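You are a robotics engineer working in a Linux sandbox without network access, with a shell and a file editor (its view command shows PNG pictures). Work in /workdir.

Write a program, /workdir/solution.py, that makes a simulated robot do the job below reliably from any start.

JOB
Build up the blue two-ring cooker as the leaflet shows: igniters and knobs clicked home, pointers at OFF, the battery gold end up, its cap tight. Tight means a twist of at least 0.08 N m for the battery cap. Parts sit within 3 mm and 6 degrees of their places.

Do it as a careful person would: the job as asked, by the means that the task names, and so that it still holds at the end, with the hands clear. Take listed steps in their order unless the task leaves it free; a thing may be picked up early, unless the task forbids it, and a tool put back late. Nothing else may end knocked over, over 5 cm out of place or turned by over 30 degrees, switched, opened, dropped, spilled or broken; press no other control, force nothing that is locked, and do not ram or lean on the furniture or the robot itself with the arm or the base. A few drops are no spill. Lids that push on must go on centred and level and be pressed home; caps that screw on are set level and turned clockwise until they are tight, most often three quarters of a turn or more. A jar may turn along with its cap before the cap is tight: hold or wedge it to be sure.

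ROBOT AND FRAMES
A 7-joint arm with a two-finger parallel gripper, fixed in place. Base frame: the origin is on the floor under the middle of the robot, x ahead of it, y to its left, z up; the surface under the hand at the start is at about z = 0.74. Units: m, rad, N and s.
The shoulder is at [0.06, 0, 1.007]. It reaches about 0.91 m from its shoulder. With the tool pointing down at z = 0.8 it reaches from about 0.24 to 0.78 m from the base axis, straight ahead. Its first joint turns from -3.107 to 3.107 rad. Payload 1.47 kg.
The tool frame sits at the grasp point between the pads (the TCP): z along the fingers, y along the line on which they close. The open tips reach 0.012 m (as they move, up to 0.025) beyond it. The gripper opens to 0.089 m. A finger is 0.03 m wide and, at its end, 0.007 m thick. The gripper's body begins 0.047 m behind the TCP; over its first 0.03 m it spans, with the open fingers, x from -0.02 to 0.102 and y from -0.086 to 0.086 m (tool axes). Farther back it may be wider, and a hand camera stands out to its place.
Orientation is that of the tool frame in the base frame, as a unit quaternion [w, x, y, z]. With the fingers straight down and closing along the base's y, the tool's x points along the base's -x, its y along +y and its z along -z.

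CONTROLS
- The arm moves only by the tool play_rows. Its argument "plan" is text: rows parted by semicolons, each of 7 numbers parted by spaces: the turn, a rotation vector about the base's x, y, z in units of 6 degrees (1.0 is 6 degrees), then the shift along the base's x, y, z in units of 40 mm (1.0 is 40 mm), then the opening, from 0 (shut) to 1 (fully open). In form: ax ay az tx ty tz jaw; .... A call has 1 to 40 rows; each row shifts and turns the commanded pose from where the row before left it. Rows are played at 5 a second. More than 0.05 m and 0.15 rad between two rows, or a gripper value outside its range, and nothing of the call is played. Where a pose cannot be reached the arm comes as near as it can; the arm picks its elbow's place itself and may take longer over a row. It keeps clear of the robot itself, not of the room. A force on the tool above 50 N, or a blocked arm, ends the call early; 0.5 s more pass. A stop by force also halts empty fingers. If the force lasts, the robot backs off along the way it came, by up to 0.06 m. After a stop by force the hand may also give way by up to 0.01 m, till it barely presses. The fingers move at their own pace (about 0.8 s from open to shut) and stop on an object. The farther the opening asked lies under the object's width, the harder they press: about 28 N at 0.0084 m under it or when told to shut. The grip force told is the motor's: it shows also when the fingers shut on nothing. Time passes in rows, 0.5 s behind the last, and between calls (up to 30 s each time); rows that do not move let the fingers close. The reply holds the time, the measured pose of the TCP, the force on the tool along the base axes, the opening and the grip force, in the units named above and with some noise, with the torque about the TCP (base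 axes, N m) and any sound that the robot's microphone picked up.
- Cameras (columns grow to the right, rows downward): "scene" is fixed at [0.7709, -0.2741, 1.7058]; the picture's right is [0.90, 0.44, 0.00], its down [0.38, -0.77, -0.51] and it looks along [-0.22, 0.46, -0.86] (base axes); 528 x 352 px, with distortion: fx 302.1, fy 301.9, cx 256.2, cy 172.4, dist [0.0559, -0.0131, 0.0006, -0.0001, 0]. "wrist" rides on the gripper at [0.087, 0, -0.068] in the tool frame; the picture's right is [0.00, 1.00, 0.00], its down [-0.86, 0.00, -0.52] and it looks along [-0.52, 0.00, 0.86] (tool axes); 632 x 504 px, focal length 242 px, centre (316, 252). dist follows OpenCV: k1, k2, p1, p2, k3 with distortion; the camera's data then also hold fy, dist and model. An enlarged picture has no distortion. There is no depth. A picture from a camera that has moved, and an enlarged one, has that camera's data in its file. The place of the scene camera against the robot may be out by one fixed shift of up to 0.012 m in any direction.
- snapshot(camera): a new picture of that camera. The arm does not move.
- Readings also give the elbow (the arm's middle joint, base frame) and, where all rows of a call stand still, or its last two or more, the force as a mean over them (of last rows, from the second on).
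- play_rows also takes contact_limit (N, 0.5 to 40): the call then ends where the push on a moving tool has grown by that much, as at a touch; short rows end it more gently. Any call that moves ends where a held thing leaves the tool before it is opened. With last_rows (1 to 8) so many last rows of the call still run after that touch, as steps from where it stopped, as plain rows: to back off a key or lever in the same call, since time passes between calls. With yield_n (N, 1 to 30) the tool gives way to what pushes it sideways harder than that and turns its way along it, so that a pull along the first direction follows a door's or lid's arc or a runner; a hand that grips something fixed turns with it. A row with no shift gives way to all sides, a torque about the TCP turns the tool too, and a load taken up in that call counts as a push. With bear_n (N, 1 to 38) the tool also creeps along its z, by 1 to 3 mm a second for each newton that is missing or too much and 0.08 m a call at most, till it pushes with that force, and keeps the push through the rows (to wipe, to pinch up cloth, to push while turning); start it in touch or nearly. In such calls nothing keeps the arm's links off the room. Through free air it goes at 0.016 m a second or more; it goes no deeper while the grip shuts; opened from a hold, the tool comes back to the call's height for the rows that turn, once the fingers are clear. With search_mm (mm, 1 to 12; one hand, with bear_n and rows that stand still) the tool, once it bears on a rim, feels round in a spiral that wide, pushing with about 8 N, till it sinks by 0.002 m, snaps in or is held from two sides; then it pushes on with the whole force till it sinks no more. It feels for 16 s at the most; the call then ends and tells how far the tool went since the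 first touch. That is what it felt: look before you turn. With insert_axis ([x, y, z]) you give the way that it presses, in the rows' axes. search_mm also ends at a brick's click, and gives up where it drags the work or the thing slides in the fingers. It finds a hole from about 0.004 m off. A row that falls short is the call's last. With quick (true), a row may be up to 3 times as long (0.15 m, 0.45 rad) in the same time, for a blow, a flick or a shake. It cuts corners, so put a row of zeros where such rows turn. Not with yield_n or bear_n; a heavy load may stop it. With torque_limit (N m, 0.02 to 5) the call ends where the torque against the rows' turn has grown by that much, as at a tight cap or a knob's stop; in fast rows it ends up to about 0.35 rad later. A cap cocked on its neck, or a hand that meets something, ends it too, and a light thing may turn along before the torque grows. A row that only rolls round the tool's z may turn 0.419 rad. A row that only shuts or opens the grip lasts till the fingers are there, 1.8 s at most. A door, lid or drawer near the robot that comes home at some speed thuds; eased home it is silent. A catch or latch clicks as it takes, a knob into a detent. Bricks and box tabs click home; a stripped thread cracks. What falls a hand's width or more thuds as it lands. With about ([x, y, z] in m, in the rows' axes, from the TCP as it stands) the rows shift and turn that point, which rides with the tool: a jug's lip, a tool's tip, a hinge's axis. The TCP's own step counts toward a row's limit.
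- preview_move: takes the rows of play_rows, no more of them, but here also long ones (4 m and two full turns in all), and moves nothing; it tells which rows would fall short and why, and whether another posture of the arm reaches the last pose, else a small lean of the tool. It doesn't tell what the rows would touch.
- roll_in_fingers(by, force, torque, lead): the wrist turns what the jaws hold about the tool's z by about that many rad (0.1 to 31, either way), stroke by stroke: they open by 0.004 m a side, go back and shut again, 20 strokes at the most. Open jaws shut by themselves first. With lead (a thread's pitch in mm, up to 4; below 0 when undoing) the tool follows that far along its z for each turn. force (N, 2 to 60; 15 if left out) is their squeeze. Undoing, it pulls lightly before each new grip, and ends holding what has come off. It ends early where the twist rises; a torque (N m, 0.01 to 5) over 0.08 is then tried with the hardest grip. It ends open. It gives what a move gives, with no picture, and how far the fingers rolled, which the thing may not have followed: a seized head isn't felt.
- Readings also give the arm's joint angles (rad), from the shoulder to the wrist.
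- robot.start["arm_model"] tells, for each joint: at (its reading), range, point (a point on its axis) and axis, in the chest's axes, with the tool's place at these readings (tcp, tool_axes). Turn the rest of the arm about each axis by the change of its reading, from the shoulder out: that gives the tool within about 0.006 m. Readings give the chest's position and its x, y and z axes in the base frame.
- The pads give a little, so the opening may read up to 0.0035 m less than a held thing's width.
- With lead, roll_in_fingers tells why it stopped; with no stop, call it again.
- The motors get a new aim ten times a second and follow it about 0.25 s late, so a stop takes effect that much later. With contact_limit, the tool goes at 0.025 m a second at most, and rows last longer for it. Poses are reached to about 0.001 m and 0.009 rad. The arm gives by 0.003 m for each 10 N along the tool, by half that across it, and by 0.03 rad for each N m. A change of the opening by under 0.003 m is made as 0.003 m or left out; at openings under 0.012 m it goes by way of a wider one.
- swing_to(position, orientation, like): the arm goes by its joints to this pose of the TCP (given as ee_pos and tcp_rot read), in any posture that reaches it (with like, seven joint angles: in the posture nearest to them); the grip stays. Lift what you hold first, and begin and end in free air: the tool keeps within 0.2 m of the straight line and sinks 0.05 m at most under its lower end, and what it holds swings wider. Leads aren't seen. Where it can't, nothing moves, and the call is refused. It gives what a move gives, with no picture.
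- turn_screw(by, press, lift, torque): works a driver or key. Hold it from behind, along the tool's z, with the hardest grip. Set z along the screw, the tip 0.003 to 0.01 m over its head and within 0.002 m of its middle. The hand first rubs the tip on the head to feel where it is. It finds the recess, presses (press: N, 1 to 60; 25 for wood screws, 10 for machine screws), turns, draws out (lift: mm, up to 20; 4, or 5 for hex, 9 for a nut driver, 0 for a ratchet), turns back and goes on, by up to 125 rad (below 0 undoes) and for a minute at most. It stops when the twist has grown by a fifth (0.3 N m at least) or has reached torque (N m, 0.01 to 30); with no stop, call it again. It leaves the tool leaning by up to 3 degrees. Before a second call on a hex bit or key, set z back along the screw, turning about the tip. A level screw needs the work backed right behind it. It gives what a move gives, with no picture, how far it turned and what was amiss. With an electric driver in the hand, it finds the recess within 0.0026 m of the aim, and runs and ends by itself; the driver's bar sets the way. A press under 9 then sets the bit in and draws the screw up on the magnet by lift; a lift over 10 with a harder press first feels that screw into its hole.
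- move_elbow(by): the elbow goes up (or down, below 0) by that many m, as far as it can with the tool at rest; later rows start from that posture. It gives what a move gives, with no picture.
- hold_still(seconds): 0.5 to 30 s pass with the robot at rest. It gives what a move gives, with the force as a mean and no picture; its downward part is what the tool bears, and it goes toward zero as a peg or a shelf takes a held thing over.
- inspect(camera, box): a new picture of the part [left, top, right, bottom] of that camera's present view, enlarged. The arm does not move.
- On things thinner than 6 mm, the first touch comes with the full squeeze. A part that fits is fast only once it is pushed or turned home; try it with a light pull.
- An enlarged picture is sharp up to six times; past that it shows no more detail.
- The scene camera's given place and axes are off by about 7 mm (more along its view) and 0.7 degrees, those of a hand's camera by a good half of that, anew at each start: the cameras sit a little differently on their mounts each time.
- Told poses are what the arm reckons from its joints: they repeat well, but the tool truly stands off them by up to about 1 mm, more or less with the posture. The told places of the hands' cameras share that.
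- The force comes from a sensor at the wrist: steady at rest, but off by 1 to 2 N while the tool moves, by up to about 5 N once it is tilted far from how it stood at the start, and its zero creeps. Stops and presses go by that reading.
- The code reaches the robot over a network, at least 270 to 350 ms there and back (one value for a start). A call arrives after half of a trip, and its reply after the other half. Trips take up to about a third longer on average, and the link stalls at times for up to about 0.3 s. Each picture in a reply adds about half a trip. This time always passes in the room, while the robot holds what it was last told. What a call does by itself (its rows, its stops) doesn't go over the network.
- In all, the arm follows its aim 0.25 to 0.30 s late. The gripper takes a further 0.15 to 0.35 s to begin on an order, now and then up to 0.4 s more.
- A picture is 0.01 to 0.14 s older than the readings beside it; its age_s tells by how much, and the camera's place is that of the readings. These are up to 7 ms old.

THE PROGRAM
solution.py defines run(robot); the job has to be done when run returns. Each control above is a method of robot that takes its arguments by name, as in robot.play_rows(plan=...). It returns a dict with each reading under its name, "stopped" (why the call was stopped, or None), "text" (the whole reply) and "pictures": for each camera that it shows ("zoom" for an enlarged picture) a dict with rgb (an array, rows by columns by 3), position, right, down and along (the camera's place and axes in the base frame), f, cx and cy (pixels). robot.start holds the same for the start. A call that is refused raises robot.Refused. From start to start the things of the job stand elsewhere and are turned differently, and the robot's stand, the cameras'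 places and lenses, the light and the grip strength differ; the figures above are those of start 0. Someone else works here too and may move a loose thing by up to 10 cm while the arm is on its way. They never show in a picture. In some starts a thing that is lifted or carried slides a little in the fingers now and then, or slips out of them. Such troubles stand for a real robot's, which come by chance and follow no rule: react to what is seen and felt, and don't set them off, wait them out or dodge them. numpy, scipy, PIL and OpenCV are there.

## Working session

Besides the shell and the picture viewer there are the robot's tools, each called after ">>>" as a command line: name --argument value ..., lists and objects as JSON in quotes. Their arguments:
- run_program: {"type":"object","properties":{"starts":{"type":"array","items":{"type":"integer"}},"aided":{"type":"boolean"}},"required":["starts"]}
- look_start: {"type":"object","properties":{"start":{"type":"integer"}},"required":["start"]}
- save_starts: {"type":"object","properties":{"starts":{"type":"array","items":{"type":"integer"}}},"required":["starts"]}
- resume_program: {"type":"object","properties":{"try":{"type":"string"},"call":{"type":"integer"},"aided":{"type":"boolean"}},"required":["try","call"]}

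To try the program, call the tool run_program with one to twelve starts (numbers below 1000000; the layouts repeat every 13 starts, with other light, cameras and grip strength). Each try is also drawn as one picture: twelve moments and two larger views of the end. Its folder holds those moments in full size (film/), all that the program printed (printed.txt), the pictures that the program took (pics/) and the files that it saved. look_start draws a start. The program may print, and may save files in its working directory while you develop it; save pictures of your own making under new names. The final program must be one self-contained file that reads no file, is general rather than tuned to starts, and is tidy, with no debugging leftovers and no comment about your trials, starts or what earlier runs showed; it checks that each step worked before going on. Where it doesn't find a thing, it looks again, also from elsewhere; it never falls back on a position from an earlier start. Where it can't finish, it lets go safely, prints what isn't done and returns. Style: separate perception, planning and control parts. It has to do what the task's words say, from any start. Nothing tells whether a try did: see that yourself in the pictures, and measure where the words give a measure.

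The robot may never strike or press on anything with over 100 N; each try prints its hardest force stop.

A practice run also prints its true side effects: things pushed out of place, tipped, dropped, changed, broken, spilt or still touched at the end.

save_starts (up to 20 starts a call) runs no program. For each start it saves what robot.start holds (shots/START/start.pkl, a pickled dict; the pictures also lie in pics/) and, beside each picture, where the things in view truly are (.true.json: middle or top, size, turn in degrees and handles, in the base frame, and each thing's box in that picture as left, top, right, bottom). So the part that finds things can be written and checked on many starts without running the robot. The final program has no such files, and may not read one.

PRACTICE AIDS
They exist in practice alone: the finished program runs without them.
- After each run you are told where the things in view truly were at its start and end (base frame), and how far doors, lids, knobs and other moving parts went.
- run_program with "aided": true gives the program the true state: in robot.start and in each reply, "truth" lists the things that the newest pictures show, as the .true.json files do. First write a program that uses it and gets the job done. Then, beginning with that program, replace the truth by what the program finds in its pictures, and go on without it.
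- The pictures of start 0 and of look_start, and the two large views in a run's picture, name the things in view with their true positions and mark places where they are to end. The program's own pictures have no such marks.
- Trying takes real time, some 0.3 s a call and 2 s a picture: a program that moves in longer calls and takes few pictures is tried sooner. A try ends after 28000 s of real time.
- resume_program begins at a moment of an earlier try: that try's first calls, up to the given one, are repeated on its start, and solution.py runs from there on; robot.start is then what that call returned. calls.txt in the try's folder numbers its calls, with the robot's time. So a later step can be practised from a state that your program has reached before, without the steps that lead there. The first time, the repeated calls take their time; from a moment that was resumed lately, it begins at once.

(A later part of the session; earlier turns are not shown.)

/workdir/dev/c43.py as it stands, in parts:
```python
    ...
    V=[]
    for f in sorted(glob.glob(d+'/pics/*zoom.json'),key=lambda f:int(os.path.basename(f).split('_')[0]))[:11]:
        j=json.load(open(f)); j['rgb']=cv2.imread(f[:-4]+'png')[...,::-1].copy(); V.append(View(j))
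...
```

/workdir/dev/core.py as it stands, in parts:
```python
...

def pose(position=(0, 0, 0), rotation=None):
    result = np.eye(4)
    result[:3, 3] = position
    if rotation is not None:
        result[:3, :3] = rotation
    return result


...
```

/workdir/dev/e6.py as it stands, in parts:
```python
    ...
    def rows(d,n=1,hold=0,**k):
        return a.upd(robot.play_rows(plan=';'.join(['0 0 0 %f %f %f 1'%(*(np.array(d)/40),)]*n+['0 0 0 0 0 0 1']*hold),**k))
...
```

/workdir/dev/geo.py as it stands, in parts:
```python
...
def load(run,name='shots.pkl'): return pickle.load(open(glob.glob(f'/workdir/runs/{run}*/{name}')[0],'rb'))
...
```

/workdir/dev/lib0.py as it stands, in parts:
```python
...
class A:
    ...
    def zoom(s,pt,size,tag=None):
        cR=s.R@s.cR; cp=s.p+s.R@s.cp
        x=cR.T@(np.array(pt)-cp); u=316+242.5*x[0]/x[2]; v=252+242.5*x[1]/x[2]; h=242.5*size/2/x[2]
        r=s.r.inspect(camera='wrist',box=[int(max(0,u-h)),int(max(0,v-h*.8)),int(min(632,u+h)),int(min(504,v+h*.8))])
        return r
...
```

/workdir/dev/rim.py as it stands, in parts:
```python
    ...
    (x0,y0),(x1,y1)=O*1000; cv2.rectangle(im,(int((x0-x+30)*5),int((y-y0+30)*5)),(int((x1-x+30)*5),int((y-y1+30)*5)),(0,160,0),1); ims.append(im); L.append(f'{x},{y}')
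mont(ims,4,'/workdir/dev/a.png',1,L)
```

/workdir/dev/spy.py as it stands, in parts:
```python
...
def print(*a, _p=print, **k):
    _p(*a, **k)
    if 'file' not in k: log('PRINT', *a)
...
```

>>> run_program --starts '[100,101,102,103,104,105,106,107,108,109,110,111]'

```text
start 100: the program ran to its end; ended at 1613 s after 771 calls; force stops 0; side effects: none; picture: runs/024_start100/film.png
truly, at the start (base frame, m): mixing tube middle [0.168, 0.404, 0.763], turned -126.0 degrees; large burner crown middle [0.238, 0.489, 0.761], turned 47.0 degrees; large burner cap middle [0.288, 0.398, 0.759], turned 21.0 degrees; round pan support middle [0.34, 0.629, 0.777], turned -9.0 degrees; mixing tube middle [0.578, -0.074, 0.748], turned 132.0 degrees; small burner crown middle [0.652, -0.112, 0.761], turned -72.0 degrees; small burner cap middle [0.617, 0.024, 0.759], turned -63.0 degrees; round pan support middle [0.723, 0.109, 0.779], turned 44.0 degrees; igniter battery middle [0.361, 0.205, 0.777], turned -45.0 degrees; spark igniter middle [0.242, 0.268, 0.744], turned -139.0 degrees; control knob middle [0.333, 0.24, 0.763], turned 114.0 degrees; spark igniter middle [0.552, 0.017, 0.756], turned 139.0 degrees; control knob middle [0.518, 0.056, 0.763], turned -57.0 degrees; battery cap middle [0.445, 0.12, 0.766], turned -45.0 degrees; two-ring cooker body middle [0.52, 0.28, 0.786], turned -45.0 degrees; birch plywood board middle [0.499, 0.258, 0.753], turned -45.0 degrees
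truly, at the end (base frame, m): large burner crown middle [0.481, 0.358, 0.824], turned -99.0 degrees; large burner cap middle [0.481, 0.359, 0.834], turned -145.0 degrees; round pan support middle [0.48, 0.359, 0.831], turned -45.0 degrees; small burner crown middle [0.599, 0.24, 0.824], turned -152.0 degrees; small burner cap middle [0.598, 0.241, 0.834], turned 86.0 degrees; round pan support middle [0.598, 0.24, 0.831], turned -45.0 degrees; spark igniter middle [0.507, 0.332, 0.822], turned 99.0 degrees; control knob middle [0.395, 0.273, 0.816], turned -44.0 degrees; spark igniter middle [0.578, 0.261, 0.822], turned 79.0 degrees; control knob middle [0.514, 0.154, 0.816], turned -46.0 degrees; battery cap middle [0.458, 0.217, 0.824], turned -29.0 degrees; two-ring cooker body middle [0.521, 0.28, 0.786], turned -45.0 degrees; birch plywood board middle [0.499, 0.258, 0.753], turned -45.0 degrees; leaflet middle [0.765, 0.447, 0.873], turned -47.0 degrees
small crown: the fingers did not close on it as they should
The cooker is built up.

start 101: the program ran to its end; ended at 1576 s after 760 calls; force stops 0; side effects: none; picture: runs/024_start101/film.png
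truly, at the start (base frame, m): mixing tube middle [0.263, 0.205, 0.751], turned -129.0 degrees; large burner crown middle [0.334, 0.215, 0.761], turned 111.0 degrees; large burner cap middle [0.383, 0.083, 0.759], turned 102.0 degrees; round pan support middle [0.521, 0.138, 0.779], turned 86.0 degrees; mixing tube middle [0.286, -0.393, 0.763], turned 139.0 degrees; small burner crown middle [0.488, -0.611, 0.755], turned -74.0 degrees; small burner cap middle [0.342, -0.502, 0.759], turned -91.0 degrees; round pan support middle [0.51, -0.451, 0.779], turned 65.0 degrees; igniter battery middle [0.318, -0.081, 0.777], turned -81.0 degrees; spark igniter middle [0.28, 0.022, 0.756], turned 78.0 degrees; control knob middle [0.3, -0.025, 0.763], turned -115.0 degrees; spark igniter middle [0.253, -0.454, 0.745], turned 11.0 degrees; control knob middle [0.261, -0.307, 0.757], turned 91.0 degrees; battery cap middle [0.283, -0.211, 0.766], turned 103.0 degrees; two-ring cooker body middle [0.466, -0.17, 0.786], turned -90.0 degrees; birch plywood board middle [0.435, -0.17, 0.753], turned -90.0 degrees
truly, at the end (base frame, m): large burner crown middle [0.493, -0.085, 0.824], turned 111.0 degrees; large burner cap middle [0.494, -0.085, 0.834], turned -37.0 degrees; round pan support middle [0.493, -0.085, 0.831], turned 0.0 degrees; small burner crown middle [0.493, -0.253, 0.824], turned 75.0 degrees; small burner cap middle [0.493, -0.253, 0.834], turned -154.0 degrees; round pan support middle [0.493, -0.253, 0.831], turned 0.0 degrees; spark igniter middle [0.493, -0.123, 0.822], turned -149.0 degrees; control knob middle [0.372, -0.086, 0.816], turned -90.0 degrees; spark igniter middle [0.493, -0.223, 0.822], turned -144.0 degrees; control knob middle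 [0.372, -0.254, 0.816], turned -89.0 degrees; battery cap middle [0.377, -0.17, 0.824], turned 106.0 degrees; two-ring cooker body middle [0.466, -0.17, 0.786], turned -90.0 degrees; birch plywood board middle [0.435, -0.17, 0.753], turned -90.0 degrees; leaflet middle [0.73, -0.257, 0.873], turned -89.0 degrees
right igniter: the fingers did not close on it as they should
right igniter: it slipped out of the fingers
The cooker is built up.

start 102: the program ran to its end; ended at 1575 s after 739 calls; force stops 0; side effects: none; picture: runs/024_start102/film.png
truly, at the start (base frame, m): mixing tube middle [0.552, 0.065, 0.763], turned -61.0 degrees; large burner crown middle [0.312, 0.222, 0.756], turned 84.0 degrees; large burner cap middle [0.433, 0.12, 0.759], turned -90.0 degrees; round pan support middle [0.6, 0.198, 0.779], turned 146.0 degrees; mixing tube middle [0.491, -0.508, 0.763], turned -35.0 degrees; small burner crown middle [0.492, -0.611, 0.755], turned 141.0 degrees; small burner cap middle [0.429, -0.505, 0.759], turned 40.0 degrees; round pan support middle [0.637, -0.544, 0.777], turned 24.0 degrees; igniter battery middle [0.333, -0.152, 0.777], turned -144.0 degrees; spark igniter middle [0.376, 0.032, 0.756], turned 37.0 degrees; control knob middle [0.334, -0.001, 0.763], turned 109.0 degrees; spark igniter middle [0.397, -0.417, 0.756], turned -83.0 degrees; control knob middle [0.339, -0.363, 0.763], turned -93.0 degrees; battery cap middle [0.35, -0.23, 0.766], turned -90.0 degrees; two-ring cooker body middle [0.516, -0.17, 0.786], turned -90.0 degrees; birch plywood board middle [0.485, -0.17, 0.753], turned -90.0 degrees
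truly, at the end (base frame, m): large burner crown middle [0.542, -0.086, 0.824], turned 172.0 degrees; large burner cap middle [0.542, -0.086, 0.834], turned -15.0 degrees; round pan support middle [0.542, -0.087, 0.831], turned 91.0 degrees; small burner crown middle [0.543, -0.254, 0.824], turned 136.0 degrees; small burner cap middle [0.543, -0.255, 0.834], turned 96.0 degrees; round pan support middle [0.542, -0.255, 0.831], turned -90.0 degrees; spark igniter middle [0.543, -0.124, 0.822], turned -103.0 degrees; control knob middle [0.422, -0.086, 0.816], turned -90.0 degrees; spark igniter middle [0.543, -0.224, 0.822], turned 70.0 degrees; control knob middle [0.422, -0.254, 0.816], turned -92.0 degrees; battery cap middle [0.427, -0.17, 0.824], turned 52.0 degrees; two-ring cooker body middle [0.516, -0.17, 0.786], turned -90.0 degrees; birch plywood board middle [0.485, -0.17, 0.753], turned -90.0 degrees; leaflet middle [0.796, -0.181, 0.873], turned -98.0 degrees
small crown: the arm does not get there
small burner cap: it slipped out of the fingers
The cooker is built up.

start 103: the program ran to its end; ended at 1468 s after 700 calls; force stops 0; side effects: none; picture: runs/024_start103/film.png
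truly, at the start (base frame, m): mixing tube middle [0.387, 0.362, 0.763], turned 24.0 degrees; large burner crown middle [0.246, 0.383, 0.761], turned -71.0 degrees; large burner cap middle [0.327, 0.426, 0.759], turned -45.0 degrees; round pan support middle [0.4, 0.585, 0.779], turned 62.0 degrees; mixing tube middle [0.598, 0.056, 0.763], turned 142.0 degrees; small burner crown middle [0.81, -0.076, 0.761], turned 45.0 degrees; small burner cap middle [0.736, -0.033, 0.759], turned -33.0 degrees; round pan support middle [0.899, 0.1, 0.779], turned -95.0 degrees; igniter battery middle [0.395, 0.218, 0.777], turned 179.0 degrees; spark igniter middle [0.307, 0.342, 0.756], turned -21.0 degrees; control knob middle [0.338, 0.284, 0.763], turned 30.0 degrees; spark igniter middle [0.632, -0.06, 0.744], turned -56.0 degrees; control knob middle [0.585, 0.002, 0.758], turned 70.0 degrees; battery cap middle [0.537, 0.099, 0.766], turned 12.0 degrees; two-ring cooker body middle [0.591, 0.28, 0.786], turned -45.0 degrees; birch plywood board middle [0.569, 0.258, 0.753], turned -45.0 degrees
truly, at the end (base frame, m): large burner crown middle [0.55, 0.359, 0.824], turned -70.0 degrees; large burner cap middle [0.55, 0.359, 0.834], turned 120.0 degrees; round pan support middle [0.55, 0.358, 0.831], turned 45.0 degrees; small burner crown middle [0.669, 0.24, 0.824], turned 44.0 degrees; small burner cap middle [0.669, 0.24, 0.834], turned 57.0 degrees; round pan support middle [0.669, 0.24, 0.831], turned -45.0 degrees; spark igniter middle [0.577, 0.332, 0.822], turned -35.0 degrees; control knob middle [0.465, 0.273, 0.816], turned -44.0 degrees; spark igniter middle [0.648, 0.261, 0.822], turned 169.0 degrees; control knob middle [0.584, 0.154, 0.816], turned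 -45.0 degrees; battery cap middle [0.528, 0.217, 0.824], turned 19.0 degrees; two-ring cooker body middle [0.591, 0.28, 0.786], turned -45.0 degrees; birch plywood board middle [0.569, 0.258, 0.753], turned -45.0 degrees; leaflet middle [0.774, 0.508, 0.873], turned -45.0 degrees
The cooker is built up.

start 104: the program ran to its end; ended at 1776 s after 827 calls; force stops 0; side effects: none; picture: runs/024_start104/film.png
truly, at the start (base frame, m): mixing tube middle [0.127, 0.44, 0.751], turned 173.0 degrees; large burner crown middle [0.201, 0.455, 0.761], turned 47.0 degrees; large burner cap middle [0.292, 0.391, 0.759], turned -45.0 degrees; round pan support middle [0.386, 0.598, 0.777], turned -90.0 degrees; mixing tube middle [0.841, -0.112, 0.748], turned -134.0 degrees; small burner crown middle [0.707, -0.126, 0.761], turned 22.0 degrees; small burner cap middle [0.702, -0.019, 0.759], turned -45.0 degrees; round pan support middle [0.808, 0.059, 0.779], turned -45.0 degrees; igniter battery middle [0.378, 0.206, 0.777], turned -119.0 degrees; spark igniter middle [0.315, 0.333, 0.756], turned 117.0 degrees; control knob middle [0.271, 0.247, 0.759], turned 100.0 degrees; spark igniter middle [0.609, -0.073, 0.756], turned 20.0 degrees; control knob middle [0.516, 0.002, 0.759], turned -151.0 degrees; battery cap middle [0.474, 0.069, 0.766], turned -90.0 degrees
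truly, at the end (base frame, m): large burner crown middle [0.516, 0.323, 0.824], turned 137.0 degrees; large burner cap middle [0.517, 0.323, 0.834], turned 60.0 degrees; round pan support middle [0.517, 0.323, 0.831], turned -135.0 degrees; small burner crown middle [0.635, 0.205, 0.824], turned -11.0 degrees; small burner cap middle [0.635, 0.206, 0.834], turned -36.0 degrees; round pan support middle [0.635, 0.204, 0.831], turned -45.0 degrees; spark igniter middle [0.542, 0.297, 0.822], turned -99.0 degrees; control knob middle [0.43, 0.238, 0.816], turned -45.0 degrees; spark igniter middle [0.613, 0.226, 0.822], turned 114.0 degrees; control knob middle [0.549, 0.119, 0.816], turned -44.0 degrees; battery cap middle [0.493, 0.182, 0.824], turned -88.0 degrees; two-ring cooker body middle [0.556, 0.245, 0.786], turned -45.0 degrees; birch plywood board middle [0.534, 0.223, 0.753], turned -45.0 degrees; leaflet middle [0.81, 0.414, 0.873], turned -33.0 degrees
left igniter: it is no longer where it was
right mixing tube: it slipped out of the fingers
The cooker is built up.

start 105: the program ran to its end; ended at 1601 s after 761 calls; force stops 0; side effects: none; picture: runs/024_start105/film.png
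truly, at the start (base frame, m): mixing tube middle [0.419, 0.469, 0.763], turned 104.0 degrees; large burner crown middle [0.146, 0.447, 0.761], turned -64.0 degrees; large burner cap middle [0.257, 0.426, 0.759], turned -45.0 degrees; round pan support middle [0.273, 0.625, 0.778], turned -108.0 degrees; mixing tube middle [0.701, -0.105, 0.763], turned 59.0 degrees; small burner crown middle [0.663, -0.149, 0.755], turned 36.0 degrees; small burner cap middle [0.61, 0.031, 0.759], turned -9.0 degrees; round pan support middle [0.837, 0.132, 0.779], turned -96.0 degrees; igniter battery middle [0.342, 0.24, 0.777], turned -2.0 degrees; spark igniter middle [0.233, 0.362, 0.756], turned 2.0 degrees; control knob middle [0.256, 0.281, 0.763], turned -3.0 degrees; spark igniter middle [0.518, 0.001, 0.744], turned -35.0 degrees; control knob middle [0.47, 0.047, 0.759], turned 147.0 degrees; battery cap middle [0.41, 0.069, 0.754], turned 145.0 degrees; two-ring cooker body middle [0.52, 0.28, 0.786], turned -45.0 degrees; birch plywood board middle [0.499, 0.258, 0.753], turned -45.0 degrees
truly, at the end (base frame, m): large burner crown middle [0.481, 0.359, 0.824], turned 177.0 degrees; large burner cap middle [0.482, 0.359, 0.834], turned -90.0 degrees; round pan support middle [0.481, 0.359, 0.831], turned -135.0 degrees; small burner crown middle [0.599, 0.239, 0.824], turned 156.0 degrees; small burner cap middle [0.599, 0.239, 0.834], turned -84.0 degrees; round pan support middle [0.6, 0.239, 0.831], turned -135.0 degrees; spark igniter middle [0.507, 0.332, 0.822], turned -124.0 degrees; control knob middle [0.395, 0.273, 0.816], turned -45.0 degrees; spark igniter middle [0.578, 0.262, 0.822], turned 106.0 degrees; control knob middle [0.514, 0.154,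 0.816], turned -45.0 degrees; battery cap middle [0.458, 0.217, 0.824], turned -24.0 degrees; two-ring cooker body middle [0.521, 0.28, 0.786], turned -45.0 degrees; birch plywood board middle [0.499, 0.258, 0.753], turned -45.0 degrees; leaflet middle [0.705, 0.502, 0.873], turned -45.0 degrees
The cooker is built up.

start 106: the program ran to its end; ended at 1458 s after 720 calls; force stops 0; side effects: none; picture: runs/024_start106/film.png
truly, at the start (base frame, m): mixing tube middle [0.211, 0.443, 0.763], turned -145.0 degrees; large burner crown middle [0.15, 0.534, 0.757], turned 10.0 degrees; large burner cap middle [0.292, 0.462, 0.759], turned -45.0 degrees; round pan support middle [0.387, 0.63, 0.779], turned -90.0 degrees; mixing tube middle [0.725, -0.081, 0.763], turned 124.0 degrees; small burner crown middle [0.744, 0.055, 0.761], turned -18.0 degrees; small burner cap middle [0.679, 0.013, 0.759], turned 78.0 degrees; round pan support middle [0.844, 0.124, 0.779], turned -137.0 degrees; igniter battery middle [0.429, 0.231, 0.777], turned 47.0 degrees; spark igniter middle [0.267, 0.318, 0.744], turned -102.0 degrees; control knob middle [0.33, 0.286, 0.763], turned -153.0 degrees; spark igniter middle [0.571, 0.013, 0.744], turned -78.0 degrees; control knob middle [0.513, 0.074, 0.758], turned -30.0 degrees; battery cap middle [0.462, 0.189, 0.766], turned 56.0 degrees
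truly, at the end (base frame, m): large burner crown middle [0.516, 0.394, 0.824], turned -173.0 degrees; large burner cap middle [0.516, 0.394, 0.834], turned -14.0 degrees; round pan support middle [0.517, 0.395, 0.831], turned -135.0 degrees; small burner crown middle [0.635, 0.275, 0.824], turned -2.0 degrees; small burner cap middle [0.636, 0.275, 0.834], turned -42.0 degrees; round pan support middle [0.635, 0.276, 0.831], turned 135.0 degrees; spark igniter middle [0.542, 0.368, 0.822], turned 10.0 degrees; control knob middle [0.43, 0.308, 0.816], turned -43.0 degrees; spark igniter middle [0.613, 0.297, 0.822], turned 163.0 degrees; control knob middle [0.549, 0.19, 0.816], turned -45.0 degrees; battery cap middle [0.493, 0.253, 0.824], turned 63.0 degrees; two-ring cooker body middle [0.556, 0.316, 0.786], turned -45.0 degrees; birch plywood board middle [0.534, 0.294, 0.753], turned -45.0 degrees; leaflet middle [0.784, 0.502, 0.873], turned -48.0 degrees
The cooker is built up.

start 107: the program ran to its end; ended at 1755 s after 821 calls; force stops 0; side effects: none; picture: runs/024_start107/film.png
truly, at the start (base frame, m): mixing tube middle [0.095, 0.421, 0.748], turned -133.0 degrees; large burner crown middle [0.369, 0.399, 0.761], turned -28.0 degrees; large burner cap middle [0.272, 0.343, 0.759], turned -45.0 degrees; round pan support middle [0.289, 0.553, 0.778], turned 1.0 degrees; mixing tube middle [0.772, -0.182, 0.748], turned -135.0 degrees; small burner crown middle [0.595, -0.134, 0.761], turned -109.0 degrees; small burner cap middle [0.629, -0.023, 0.759], turned -24.0 degrees; round pan support middle [0.813, 0.007, 0.779], turned 120.0 degrees; igniter battery middle [0.392, 0.121, 0.777], turned 76.0 degrees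; spark igniter middle [0.217, 0.224, 0.744], turned 149.0 degrees; control knob middle [0.306, 0.14, 0.759], turned -117.0 degrees; spark igniter middle [0.546, -0.034, 0.756], turned 122.0 degrees; control knob middle [0.465, -0.004, 0.763], turned -130.0 degrees; battery cap middle [0.419, 0.082, 0.766], turned 112.0 degrees
truly, at the end (base frame, m): large burner crown middle [0.481, 0.289, 0.824], turned -28.0 degrees; large burner cap middle [0.481, 0.289, 0.834], turned -45.0 degrees; round pan support middle [0.481, 0.288, 0.831], turned -45.0 degrees; small burner crown middle [0.6, 0.169, 0.824], turned -5.0 degrees; small burner cap middle [0.6, 0.17, 0.834], turned -39.0 degrees; round pan support middle [0.6, 0.17, 0.831], turned 45.0 degrees; spark igniter middle [0.507, 0.261, 0.822], turned -55.0 degrees; control knob middle [0.395, 0.202, 0.816], turned -45.0 degrees; spark igniter middle [0.578, 0.191, 0.822], turned 148.0 degrees; control knob middle [0.514, 0.084, 0.816], turned -45.0 degrees; battery cap middle [0.458, 0.147, 0.824], turned 150.0 degrees; two-ring cooker body middle [0.521, 0.209, 0.786], turned -45.0 degrees; birch plywood board middle [0.499, 0.187, 0.753], turned -45.0 degrees; leaflet middle [0.68, 0.464, 0.873], turned -47.0 degrees
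right igniter: the fingers did not close on it as they should
The cooker is built up.

start 108: the program ran to its end; ended at 1436 s after 700 calls; force stops 0; side effects: none; picture: runs/024_start108/film.png
truly, at the start (base frame, m): mixing tube middle [0.314, 0.539, 0.763], turned 40.0 degrees; large burner crown middle [0.124, 0.484, 0.761], turned 40.0 degrees; large burner cap middle [0.281, 0.458, 0.759], turned 138.0 degrees; round pan support middle [0.197, 0.646, 0.779], turned 167.0 degrees; mixing tube middle [0.784, 0.037, 0.763], turned -34.0 degrees; small burner crown middle [0.643, -0.01, 0.761], turned 12.0 degrees; small burner cap middle [0.634, 0.098, 0.759], turned -70.0 degrees; round pan support middle [0.808, 0.188, 0.779], turned -146.0 degrees; igniter battery middle [0.361, 0.276, 0.777], turned -45.0 degrees; spark igniter middle [0.273, 0.386, 0.756], turned -8.0 degrees; control knob middle [0.301, 0.336, 0.763], turned -70.0 degrees; spark igniter middle [0.572, 0.13, 0.756], turned 116.0 degrees; control knob middle [0.506, 0.113, 0.763], turned -150.0 degrees; battery cap middle [0.468, 0.178, 0.766], turned -64.0 degrees
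truly, at the end (base frame, m): large burner crown middle [0.48, 0.43, 0.824], turned -80.0 degrees; large burner cap middle [0.48, 0.43, 0.834], turned -101.0 degrees; round pan support middle [0.48, 0.43, 0.831], turned 135.0 degrees; small burner crown middle [0.599, 0.31, 0.824], turned 102.0 degrees; small burner cap middle [0.599, 0.31, 0.834], turned 66.0 degrees; round pan support middle [0.599, 0.31, 0.831], turned 135.0 degrees; spark igniter middle [0.507, 0.403, 0.822], turned -34.0 degrees; control knob middle [0.395, 0.344, 0.816], turned -44.0 degrees; spark igniter middle [0.578, 0.332, 0.822], turned 142.0 degrees; control knob middle [0.514, 0.225, 0.816], turned -45.0 degrees; battery cap middle [0.458, 0.288, 0.824], turned -58.0 degrees; two-ring cooker body middle [0.521, 0.351, 0.786], turned -45.0 degrees; birch plywood board middle [0.499, 0.329, 0.753], turned -45.0 degrees; leaflet middle [0.713, 0.584, 0.873], turned -41.0 degrees
The cooker is built up.

start 109: the program ran to its end; ended at 1487 s after 732 calls; force stops 0; side effects: none; picture: runs/024_start109/film.png
truly, at the start (base frame, m): mixing tube middle [0.178, 0.578, 0.763], turned 25.0 degrees; large burner crown middle [0.115, 0.523, 0.761], turned 18.0 degrees; large burner cap middle [0.274, 0.485, 0.759], turned -57.0 degrees; round pan support middle [0.328, 0.677, 0.779], turned -104.0 degrees; mixing tube middle [0.419, 0.246, 0.763], turned -139.0 degrees; small burner crown middle [0.751, -0.018, 0.761], turned 139.0 degrees; small burner cap middle [0.7, 0.075, 0.759], turned 12.0 degrees; round pan support middle [0.849, 0.159, 0.779], turned -2.0 degrees; igniter battery middle [0.321, 0.237, 0.747], turned 137.0 degrees; spark igniter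 middle [0.294, 0.419, 0.756], turned 15.0 degrees; control knob middle [0.271, 0.357, 0.763], turned 101.0 degrees; spark igniter middle [0.55, 0.032, 0.744], turned 152.0 degrees; control knob middle [0.452, 0.133, 0.758], turned -119.0 degrees; battery cap middle [0.371, 0.183, 0.754], turned 123.0 degrees
truly, at the end (base frame, m): large burner crown middle [0.48, 0.429, 0.824], turned 17.0 degrees; large burner cap middle [0.48, 0.429, 0.834], turned -41.0 degrees; round pan support middle [0.479, 0.429, 0.831], turned -135.0 degrees; small burner crown middle [0.599, 0.31, 0.824], turned 19.0 degrees; small burner cap middle [0.599, 0.31, 0.834], turned -34.0 degrees; round pan support middle [0.599, 0.31, 0.831], turned -45.0 degrees; spark igniter middle [0.507, 0.403, 0.822], turned -78.0 degrees; control knob middle [0.395, 0.344, 0.816], turned -45.0 degrees; spark igniter middle [0.577, 0.332, 0.822], turned 149.0 degrees; control knob middle [0.513, 0.225, 0.816], turned -44.0 degrees; battery cap middle [0.458, 0.288, 0.824], turned -145.0 degrees; two-ring cooker body middle [0.521, 0.351, 0.786], turned -45.0 degrees; birch plywood board middle [0.499, 0.329, 0.753], turned -45.0 degrees; leaflet middle [0.718, 0.568, 0.873], turned -31.0 degrees
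The cooker is built up.

start 110: the program ran to its end; ended at 1529 s after 709 calls; force stops 0; side effects: none; picture: runs/024_start110/film.png
truly, at the start (base frame, m): mixing tube middle [0.266, 0.126, 0.751], turned -92.0 degrees; large burner crown middle [0.343, 0.332, 0.761], turned 6.0 degrees; large burner cap middle [0.383, 0.22, 0.759], turned -90.0 degrees; round pan support middle [0.517, 0.262, 0.779], turned 77.0 degrees; mixing tube middle [0.309, -0.432, 0.763], turned -113.0 degrees; small burner crown middle [0.304, -0.511, 0.755], turned -72.0 degrees; small burner cap middle [0.417, -0.349, 0.759], turned -94.0 degrees; round pan support middle [0.548, -0.43, 0.779], turned 72.0 degrees; igniter battery middle [0.244, -0.01, 0.747], turned -89.0 degrees; spark igniter middle [0.319, 0.202, 0.756], turned 77.0 degrees; control knob middle [0.304, 0.048, 0.763], turned 31.0 degrees; spark igniter middle [0.351, -0.334, 0.756], turned -28.0 degrees; control knob middle [0.3, -0.215, 0.763], turned -65.0 degrees; battery cap middle [0.3, -0.13, 0.766], turned -90.0 degrees; two-ring cooker body middle [0.466, -0.07, 0.786], turned -90.0 degrees; birch plywood board middle [0.435, -0.07, 0.753], turned -90.0 degrees
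truly, at the end (base frame, m): large burner crown middle [0.494, 0.015, 0.824], turned -114.0 degrees; large burner cap middle [0.494, 0.015, 0.834], turned 59.0 degrees; round pan support middle [0.494, 0.015, 0.831], turned 0.0 degrees; small burner crown middle [0.493, -0.153, 0.824], turned -75.0 degrees; small burner cap middle [0.493, -0.153, 0.834], turned 146.0 degrees; round pan support middle [0.494, -0.153, 0.831], turned 0.0 degrees; spark igniter middle [0.493, -0.023, 0.822], turned -70.0 degrees; control knob middle [0.372, 0.014, 0.816], turned -89.0 degrees; spark igniter middle [0.493, -0.123, 0.822], turned 101.0 degrees; control knob middle [0.372, -0.154, 0.816], turned -90.0 degrees; battery cap middle [0.377, -0.07, 0.824], turned -68.0 degrees; two-ring cooker body middle [0.466, -0.07, 0.786], turned -90.0 degrees; birch plywood board middle [0.435, -0.07, 0.753], turned -90.0 degrees; leaflet middle [0.726, -0.066, 0.873], turned -95.0 degrees
The cooker is built up.

start 111: the program ran to its end; ended at 1456 s after 699 calls; force stops 0; side effects: none; picture: runs/024_start111/film.png
truly, at the start (base frame, m): mixing tube middle [0.397, 0.443, 0.763], turned 134.0 degrees; large burner crown middle [0.236, 0.375, 0.761], turned 34.0 degrees; large burner cap middle [0.363, 0.391, 0.759], turned -45.0 degrees; round pan support middle [0.316, 0.557, 0.778], turned -1.0 degrees; mixing tube middle [0.557, 0.106, 0.763], turned -135.0 degrees; small burner crown middle [0.818, -0.165, 0.761], turned -145.0 degrees; small burner cap middle [0.752, 0.02, 0.759], turned 93.0 degrees; round pan support middle [0.942, -0.018, 0.779], turned 113.0 degrees; igniter battery middle [0.425, 0.217, 0.777], turned 40.0 degrees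; spark igniter middle [0.335, 0.325, 0.756], turned 79.0 degrees; control knob middle [0.388, 0.317, 0.763], turned 127.0 degrees; spark igniter middle [0.621, -0.046, 0.744], turned 51.0 degrees; control knob middle [0.588, 0.016, 0.763], turned 105.0 degrees; battery cap middle [0.534, 0.071, 0.766], turned 31.0 degrees; two-ring cooker body middle [0.626, 0.245, 0.786], turned -45.0 degrees; birch plywood board middle [0.605, 0.223, 0.753], turned -45.0 degrees
truly, at the end (base frame, m): large burner crown middle [0.586, 0.324, 0.824], turned 79.0 degrees; large burner cap middle [0.586, 0.324, 0.834], turned 105.0 degrees; round pan support middle [0.586, 0.324, 0.831], turned -45.0 degrees; small burner crown middle [0.705, 0.205, 0.824], turned -40.0 degrees; small burner cap middle [0.704, 0.205, 0.834], turned -177.0 degrees; round pan support middle [0.705, 0.205, 0.831], turned -135.0 degrees; spark igniter middle [0.613, 0.297, 0.822], turned -55.0 degrees; control knob middle [0.501, 0.238, 0.816], turned -44.0 degrees; spark igniter middle [0.684, 0.226, 0.822], turned 29.0 degrees; control knob middle [0.62, 0.119, 0.816], turned -44.0 degrees; battery cap middle [0.564, 0.182, 0.824], turned 83.0 degrees; two-ring cooker body middle [0.627, 0.245, 0.786], turned -45.0 degrees; birch plywood board middle [0.605, 0.223, 0.753], turned -45.0 degrees; leaflet middle [0.801, 0.471, 0.873], turned -37.0 degrees
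The cooker is built up.
```

```bash
cd /workdir && md5sum solution.py && ls runs/024_start100 runs/024_start100/film && head -12 runs/024_start100/calls.txt | cut -c1-200; grep -n "roll_in" runs/024_start10[01]/calls.txt | cut -c1-250; ls runs/024_start100/pics | wc -l
```

```text
83570ccef7cf0012033cd19913c40f1d  solution.py
runs/024_start100:
calls.txt
film
film.png
pics
printed.txt
solution.py

runs/024_start100/film:
00_0s.png
01_43s.png
02_87s.png
03_186s.png
04_270s.png
05_380s.png
06_524s.png
07_741s.png
08_974s.png
09_1206s.png
10_1428s.png
11_1613s.png
1 3.4 s swing_to
2 3.8 s preview_move
3 5.1 s play_rows
4 5.4 s inspect
5 6.1 s preview_move
6 12.4 s play_rows
7 12.8 s inspect
8 13.5 s preview_move
9 17.4 s play_rows
10 17.7 s inspect
11 18.4 s preview_move
12 27.3 s play_rows
runs/024_start100/calls.txt:616:616 1287.5 s roll_in_fingers
runs/024_start100/calls.txt:617:617 1315.1 s roll_in_fingers
runs/024_start101/calls.txt:615:615 1267.3 s roll_in_fingers
runs/024_start101/calls.txt:616:616 1294.5 s roll_in_fingers
290
```

View /workdir/runs/024_start101/film.png

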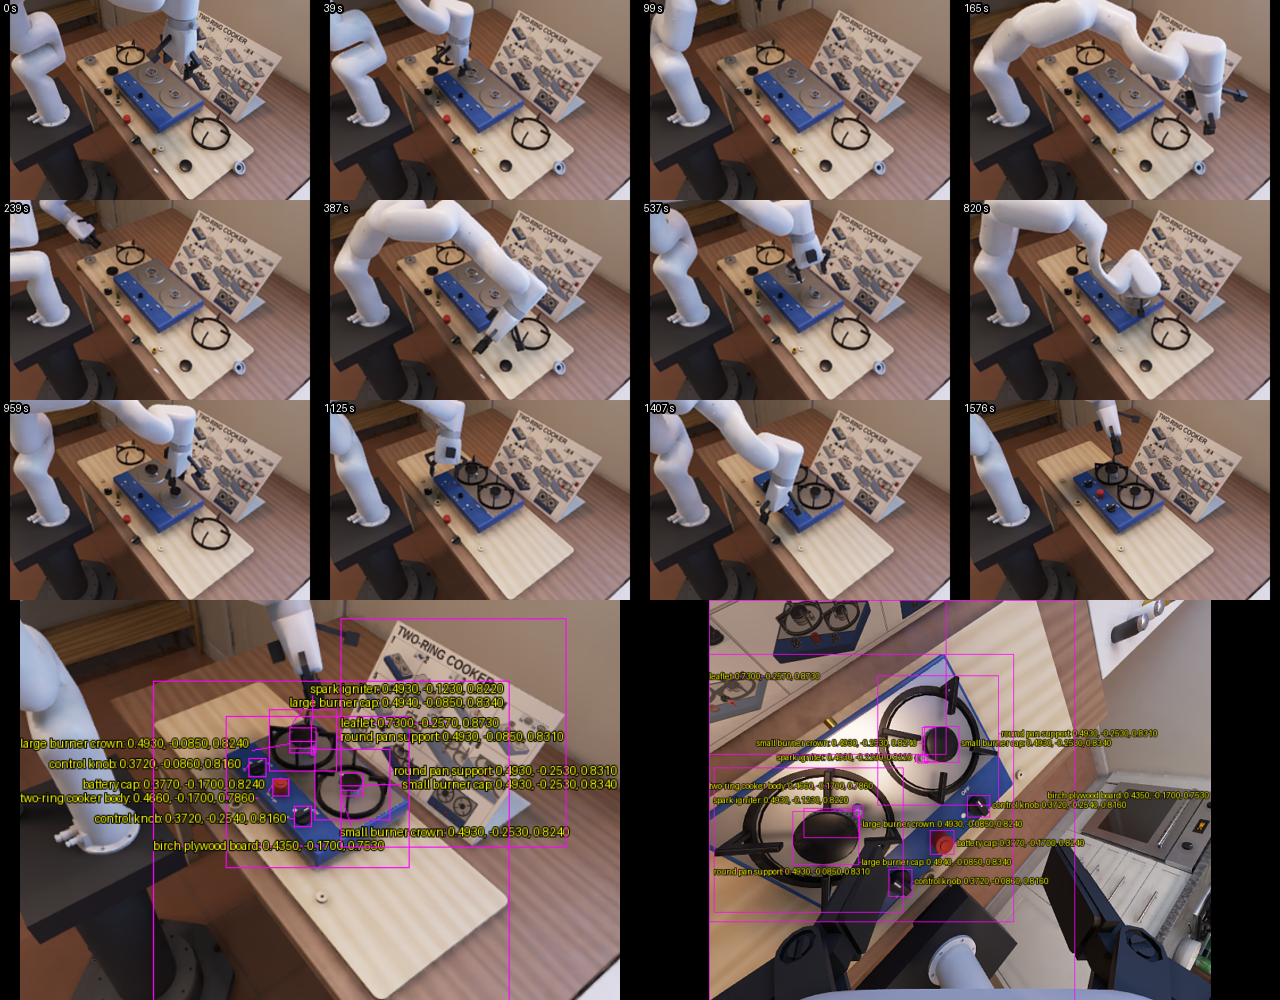

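```bash
cd /workdir && cat > dev/proof.py <<'E'
"""proof.py RUN start:x,y,yaw ...: close-ups of hidden parts and knobs of unaided tries (x, y, yaw of the cooker body)."""
import sys,glob,json,numpy as np,cv2
run=sys.argv[1]; rows=[]
for a in sys.argv[2:]:
    s,v=a.split(':'); x,y,yaw=map(float,v.split(',')); c,n=np.cos(np.radians(yaw)),np.sin(np.radians(yaw))
    W=lambda u,v,z:np.array([x+c*u-n*(v-.094),y+n*u+c*(v-.094),z])
    d=f'/workdir/runs/{run}_start{s}'; P=[]
    for f in sorted(glob.glob(d+'/pics/*zoom.json'),key=lambda f:int(f.split('/')[-1].split('_')[0])):
        j=json.load(open(f)); j['n']=int(f.split('/')[-1].split('_')[0]); j['png']=f[:-4]+'png'; P.append(j)
    def proj(j,p):
        q=p-j['position']; z=q@j['along']; return np.array([j['f']*(q@j['right'])/z+j['cx'],j['f']*(q@j['down'])/z+j['cy']]),z
    def aimed(p,tol=.012):
        out=[]
        for j in P:
            u,z=proj(j,p)
            if z>.12 and np.linalg.norm(u-[316,252])*z/j['f']<tol and 632*z/j['f']<.16: out.append(j)
        return out
    def crop(j,p,half):
        im=cv2.imread(j['png']); u,z=proj(j,p); h=half*j['f']/z; k=65/h
        o=cv2.warpAffine(im,np.array([[k,0,65-k*u[0]],[0,k,65-k*u[1]]]),(130,130),flags=cv2.INTER_AREA)
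        return cv2.putText(o,f"{s}/{j['n']}",(2,11),0,.38,(0,255,255),1)
    roll=[int(l.split()[0]) for l in open(d+'/calls.txt') if 'roll_in' in l]
    row=[]
    for u in (-.084,.084):
        p=W(u,.121,.82); A=aimed(p); size=lambda j:632*proj(j,p)[1]/j['f']
        A=[j for j in A if .068<size(j)<.082 and proj(j,p)[1]>.135]; row.append(crop(A[-1],p,.03))
    p=W(0,.005,.81); row.append(crop([j for j in aimed(p,.016) if j['n']<roll[0]-8][-1],p,.03))
    for u in (-.084,.084):
        p=W(u,0,.816); row.append(crop(aimed(p)[-1],p,.038))
    rows.append(np.hstack(row)); print(s,'rolls',roll)
if len(rows)%2: rows.append(rows[0]*0)
h=len(rows)//2; cv2.imwrite('/workdir/dev/a.png',np.hstack([np.vstack(rows[:h]),np.vstack(rows[h:])]))
E
python3 dev/proof.py 024 100:.521,.28,-45 101:.466,-.17,-90 102:.516,-.17,-90 103:.591,.28,-45 104:.556,.245,-45 105:.521,.28,-45 106:.556,.316,-45 107:.521,.209,-45 108:.521,.351,-45 109:.521,.351,-45 110:.466,-.07,-90 111:.627,.245,-45
```

```text
Traceback (most recent call last):
  File "/workdir/dev/proof.py", line 26, in <module>
    A=[j for j in A if .068<size(j)<.082 and proj(j,p)[1]>.135]; row.append(crop(A[-1],p,.03))
                                                                                 ~^^^^
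IndexError: list index out of range
```

```bash
cd /workdir && cat runs/024_start100/pics/$(ls runs/024_start100/pics | grep json | sed -n 40p); echo; python3 - <<'E'
import glob,json,numpy as np
x,y,yaw=.521,.28,-45; c,n=np.cos(np.radians(yaw)),np.sin(np.radians(yaw))
W=lambda u,v,z:np.array([x+c*u-n*(v-.094),y+n*u+c*(v-.094),z])
p=W(-.084,.121,.82); print(p)
for f in sorted(glob.glob('runs/024_start100/pics/*zoom.json')):
    j=json.load(open(f)); q=p-j['position']; z=q@j['along']; u=np.array([q@j['right'],q@j['down']])
    if np.linalg.norm(u)<.02: print(f[-13:],round(z,3),u.round(3),round(632*z/j['f'],3),j['cx'],j['cy'])
E
```

```text
{"position": [0.6164, 0.1234, 0.9426], "right": [-0.0025, -1.0, 0.001], "down": [-0.7096, 0.0024, 0.7046], "along": [-0.7046, 0.0011, -0.7096], "f": 1321.3, "cx": 326.9, "cy": 649.7, "age_s": 0.019}
[0.48069491 0.35848885 0.82      ]
136_zoom.json 0.179 [0.001 0.019] 0.113 301.5 144.6
278_zoom.json 0.135 [ 0.001 -0.013] 0.089 298.3 255.9
377_zoom.json 0.158 [-0.     0.004] 0.147 304.8 162.5
490_zoom.json 0.16 [0.    0.001] 0.146 308.9 170.8
```

```bash
cd /workdir && python3 - <<'E'
import glob,json,numpy as np,cv2
x,y,yaw=.521,.28,-45; c,n=np.cos(np.radians(yaw)),np.sin(np.radians(yaw))
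W=lambda u,v,z:np.array([x+c*u-n*(v-.094),y+n*u+c*(v-.094),z])
p=W(-.084,.121,.82)
for f in sorted(glob.glob('runs/024_start100/pics/*zoom.json')):
    j=json.load(open(f)); q=p-j['position']; z=q@j['along']; u=np.array([q@j['right'],q@j['down']])*j['f']/z+[j['cx'],j['cy']]
    if np.linalg.norm(u-[316,252])<200 and z>0: print(f[-13:],round(z,3),u.round(),round(632*z/j['f'],3),cv2.imread(f[:-4]+'png').shape)
E
```

```text
136_zoom.json 0.179 [306. 252.] 0.113 (504, 632, 3)
278_zoom.json 0.135 [305. 162.] 0.089 (504, 632, 3)
289_zoom.json 0.142 [305. 224.] 0.065 (504, 632, 3)
292_zoom.json 0.144 [307. 224.] 0.066 (504, 632, 3)
377_zoom.json 0.158 [304. 182.] 0.147 (504, 632, 3)
394_zoom.json 0.158 [301. 221.] 0.109 (504, 632, 3)
397_zoom.json 0.161 [295. 245.] 0.11 (504, 632, 3)
490_zoom.json 0.16 [309. 176.] 0.146 (504, 632, 3)
502_zoom.json 0.166 [305. 198.] 0.112 (504, 632, 3)
506_zoom.json 0.166 [252. 227.] 0.113 (504, 632, 3)
558_zoom.json 0.2 [313. 221.] 0.303 (504, 632, 3)
569_zoom.json 0.203 [300. 244.] 0.237 (504, 632, 3)
572_zoom.json 0.2 [318. 229.] 0.233 (504, 632, 3)
805_zoom.json 0.166 [277. 214.] 0.112 (504, 632, 3)
808_zoom.json 0.165 [319. 197.] 0.112 (504, 632, 3)
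817_zoom.json 0.203 [302. 250.] 0.237 (504, 632, 3)
821_zoom.json 0.2 [305. 228.] 0.231 (504, 632, 3)
```

```bash
cd /workdir && python3 - <<'E'
s=open('dev/proof.py').read()
s=s.replace(".068<size(j)<.082 and proj(j,p)[1]>.135",".058<size(j)<.074 and proj(j,p)[1]>.125")
s=s.replace("if j['n']<roll[0]-8][-1]","if .090<632*proj(j,p)[1]/j['f']<.104 and proj(j,p)[1]>.145][-1]")
open('dev/proof.py','w').write(s)
E
python3 dev/proof.py 024 100:.521,.28,-45 101:.466,-.17,-90 102:.516,-.17,-90 103:.591,.28,-45 104:.556,.245,-45 105:.521,.28,-45 106:.556,.316,-45 107:.521,.209,-45 108:.521,.351,-45 109:.521,.351,-45 110:.466,-.07,-90 111:.627,.245,-45
```

```text
100 rolls [616, 617]
101 rolls [615, 616]
102 rolls [582, 583]
103 rolls [552, 553]
104 rolls [672, 673]
105 rolls [603, 604]
106 rolls [571, 572]
107 rolls [670, 671]
108 rolls [546, 547]
109 rolls [583, 584]
110 rolls [557, 558]
111 rolls [551, 552]
```

View /workdir/dev/a.png

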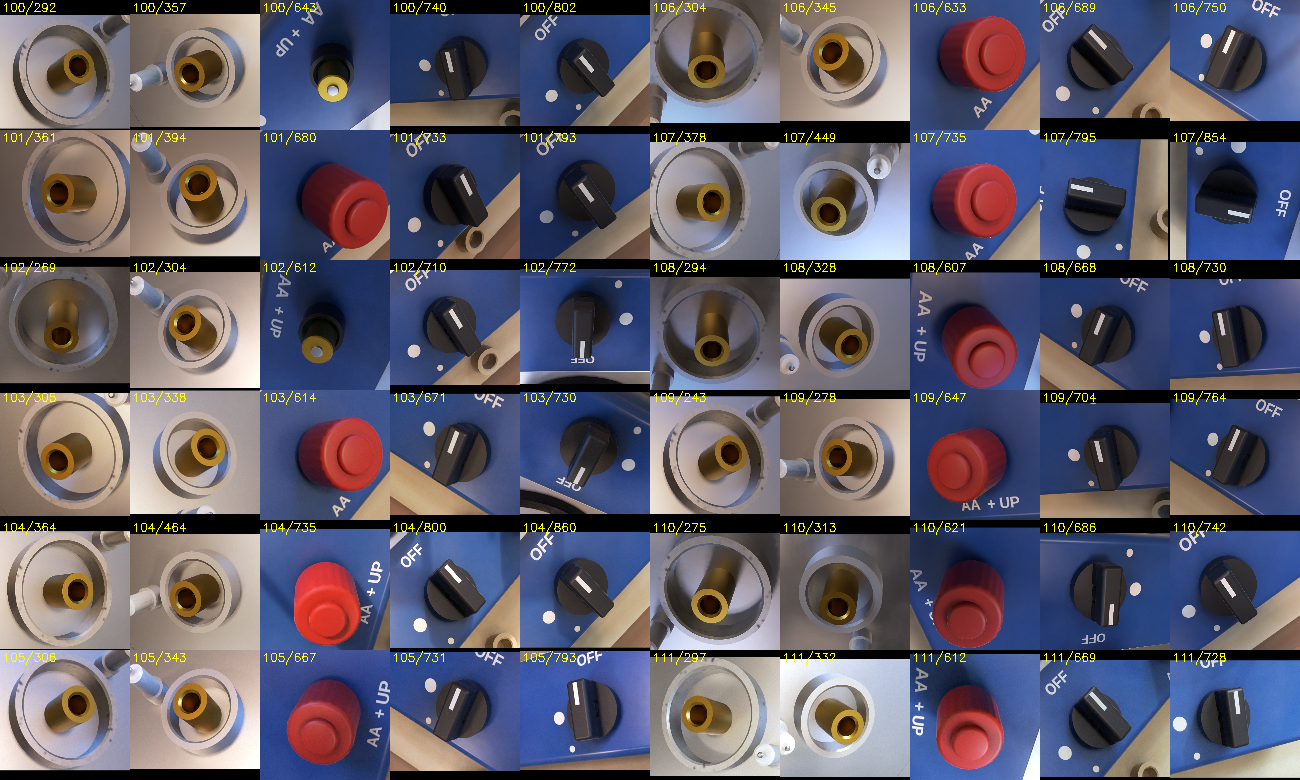

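```bash
cd /workdir && python3 - <<'E'
s=open('dev/proof.py').read()
s=s.replace("and proj(j,p)[1]>.145][-1]","and proj(j,p)[1]>.145 and not red(crop(j,p,.03))][-1]")
s=s.replace("    roll=[","    red=lambda o:(o[...,2]>1.7*o[...,1].astype(float)+15).mean()>.08\n    roll=[")
s+="B=[r[:,260:390] for r in rows]; cv2.imwrite('/workdir/dev/b.png',np.vstack([np.hstack(B[:h]),np.hstack(B[h:])]))\n"
open('dev/proof.py','w').write(s)
E
python3 dev/proof.py 024 100:.521,.28,-45 101:.466,-.17,-90 102:.516,-.17,-90 103:.591,.28,-45 104:.556,.245,-45 105:.521,.28,-45 106:.556,.316,-45 107:.521,.209,-45 108:.521,.351,-45 109:.521,.351,-45 110:.466,-.07,-90 111:.627,.245,-45 >/dev/null; grep -h "rolled\|roll_in" runs/021_start65/log.txt runs/021_start65/replies.txt | cut -c1-700
```

```text
[610]    rolled 7.99 None 0.04
[611] STOP roll_in_fingers the twist at the wrist rose to the torque asked for
[611]    rolled 4.78 the twist at the wrist rose to the torque asked for 0.04
610 roll_in_fingers {'by': 8, 'torque': 0.14, 'lead': np.float64(2.0)} 1 clock: 1258.0 | ee_pos: [0.4925, 0.1823, 0.8398] | tcp_rot: [0.011, 0.949, 0.316, 0.006] | ft_force: [0.2, 0.2, -1.7] | mean force: [0.43, -0.07, -1.45] | ft_torque: [-0.04, 0.03, -0.03] | finger_gap: 0.0429 | grasp_force: 0.0 | joint angles: [0.344, 0.176, 0.065, 2.225, -0.052, 0.733, -0.197] | elbow: [0.156, 0.0381, 1.2858] | chest position: [0.0001, 0.0, 1.0069] | chest axes: [[1.0, 0.0, 0.0], [0.0, 1.0, 0.0], [0.0, 0.0, 1.0]] | fingers rolled: 7.994 | strokes: 4
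611 roll_in_fingers {'by': 8, 'torque': 0.14, 'lead': np.float64(2.0)} 1 clock: 1286.2 | ee_pos: [0.4924, 0.1829, 0.8385] | tcp_rot: [0.011, 0.998, -0.065, 0.011] | ft_force: [0.3, 0.3, -1.3] | mean force: [0.23, 0.15, -1.47] | ft_torque: [-0.07, 0.04, -0.03] | finger_gap: 0.0435 | grasp_force: 0.1 | joint angles: [0.363, 0.178, 0.049, 2.227, -0.059, 0.728, 0.585] | elbow: [0.1562, 0.0389, 1.2861] | chest position: [0.0001, 0.0, 1.0069] | chest axes: [[1.0, 0.0, 0.0], [0.0, 1.0, 0.0], [0.0, 0.0, 1.0]] | fingers rolled: 4.782 | strokes: 4 | stopped: the twist at the wrist rose to the torque asked for
```

View /workdir/dev/b.png

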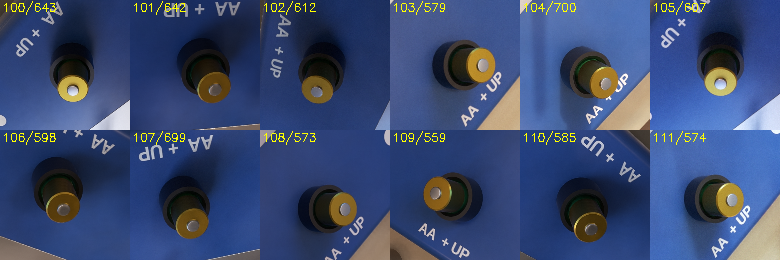

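```bash
cd /workdir && cat > dev/seq.py <<'E'
"""seq.py RUN:x,y,z[:count] ...: the run's pictures from the first one aimed at the point, one row each."""
import sys,glob,json,numpy as np,cv2
rows=[]
for a in sys.argv[1:]:
    d,v,*r=a.split(':'); p=np.array(v.split(','),float); skip=int(r[0]) if r else 0
    F=sorted(glob.glob(f'/workdir/runs/{d}/pics/*zoom.json'),key=lambda f:int(f.split('/')[-1].split('_')[0])); first=None; row=[]
    for i,f in enumerate(F):
        j=json.load(open(f)); q=p-j['position']; z=q@j['along']; u=np.array([q@j['right'],q@j['down']])*j['f']/z+[j['cx'],j['cy']]
        if first is None and z>0 and np.linalg.norm(u-[316,252])<110 and 632*z/j['f']<.16: first=i
        if first is not None and skip<=i-first<skip+7:
            im=cv2.imread(f[:-4]+'png')
            if z>0 and abs(u).max()<2000: cv2.drawMarker(im,tuple(int(t) for t in u),(255,0,255),0,24,2)
            row.append(cv2.putText(cv2.resize(im,(190,152),interpolation=cv2.INTER_AREA),d[-3:]+'/'+f.split('/')[-1][:3],(2,12),0,.42,(0,255,255),1))
    rows.append(np.hstack(row))
cv2.imwrite('/workdir/dev/a.png',np.vstack(rows))
E
python3 dev/seq.py 024_start100:0.652,-0.112,0.761 024_start101:0.253,-0.454,0.745 024_start101:0.253,-0.454,0.745:7 024_start107:0.546,-0.034,0.756 024_start104:0.315,0.333,0.756
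```

```text
(no output)
```

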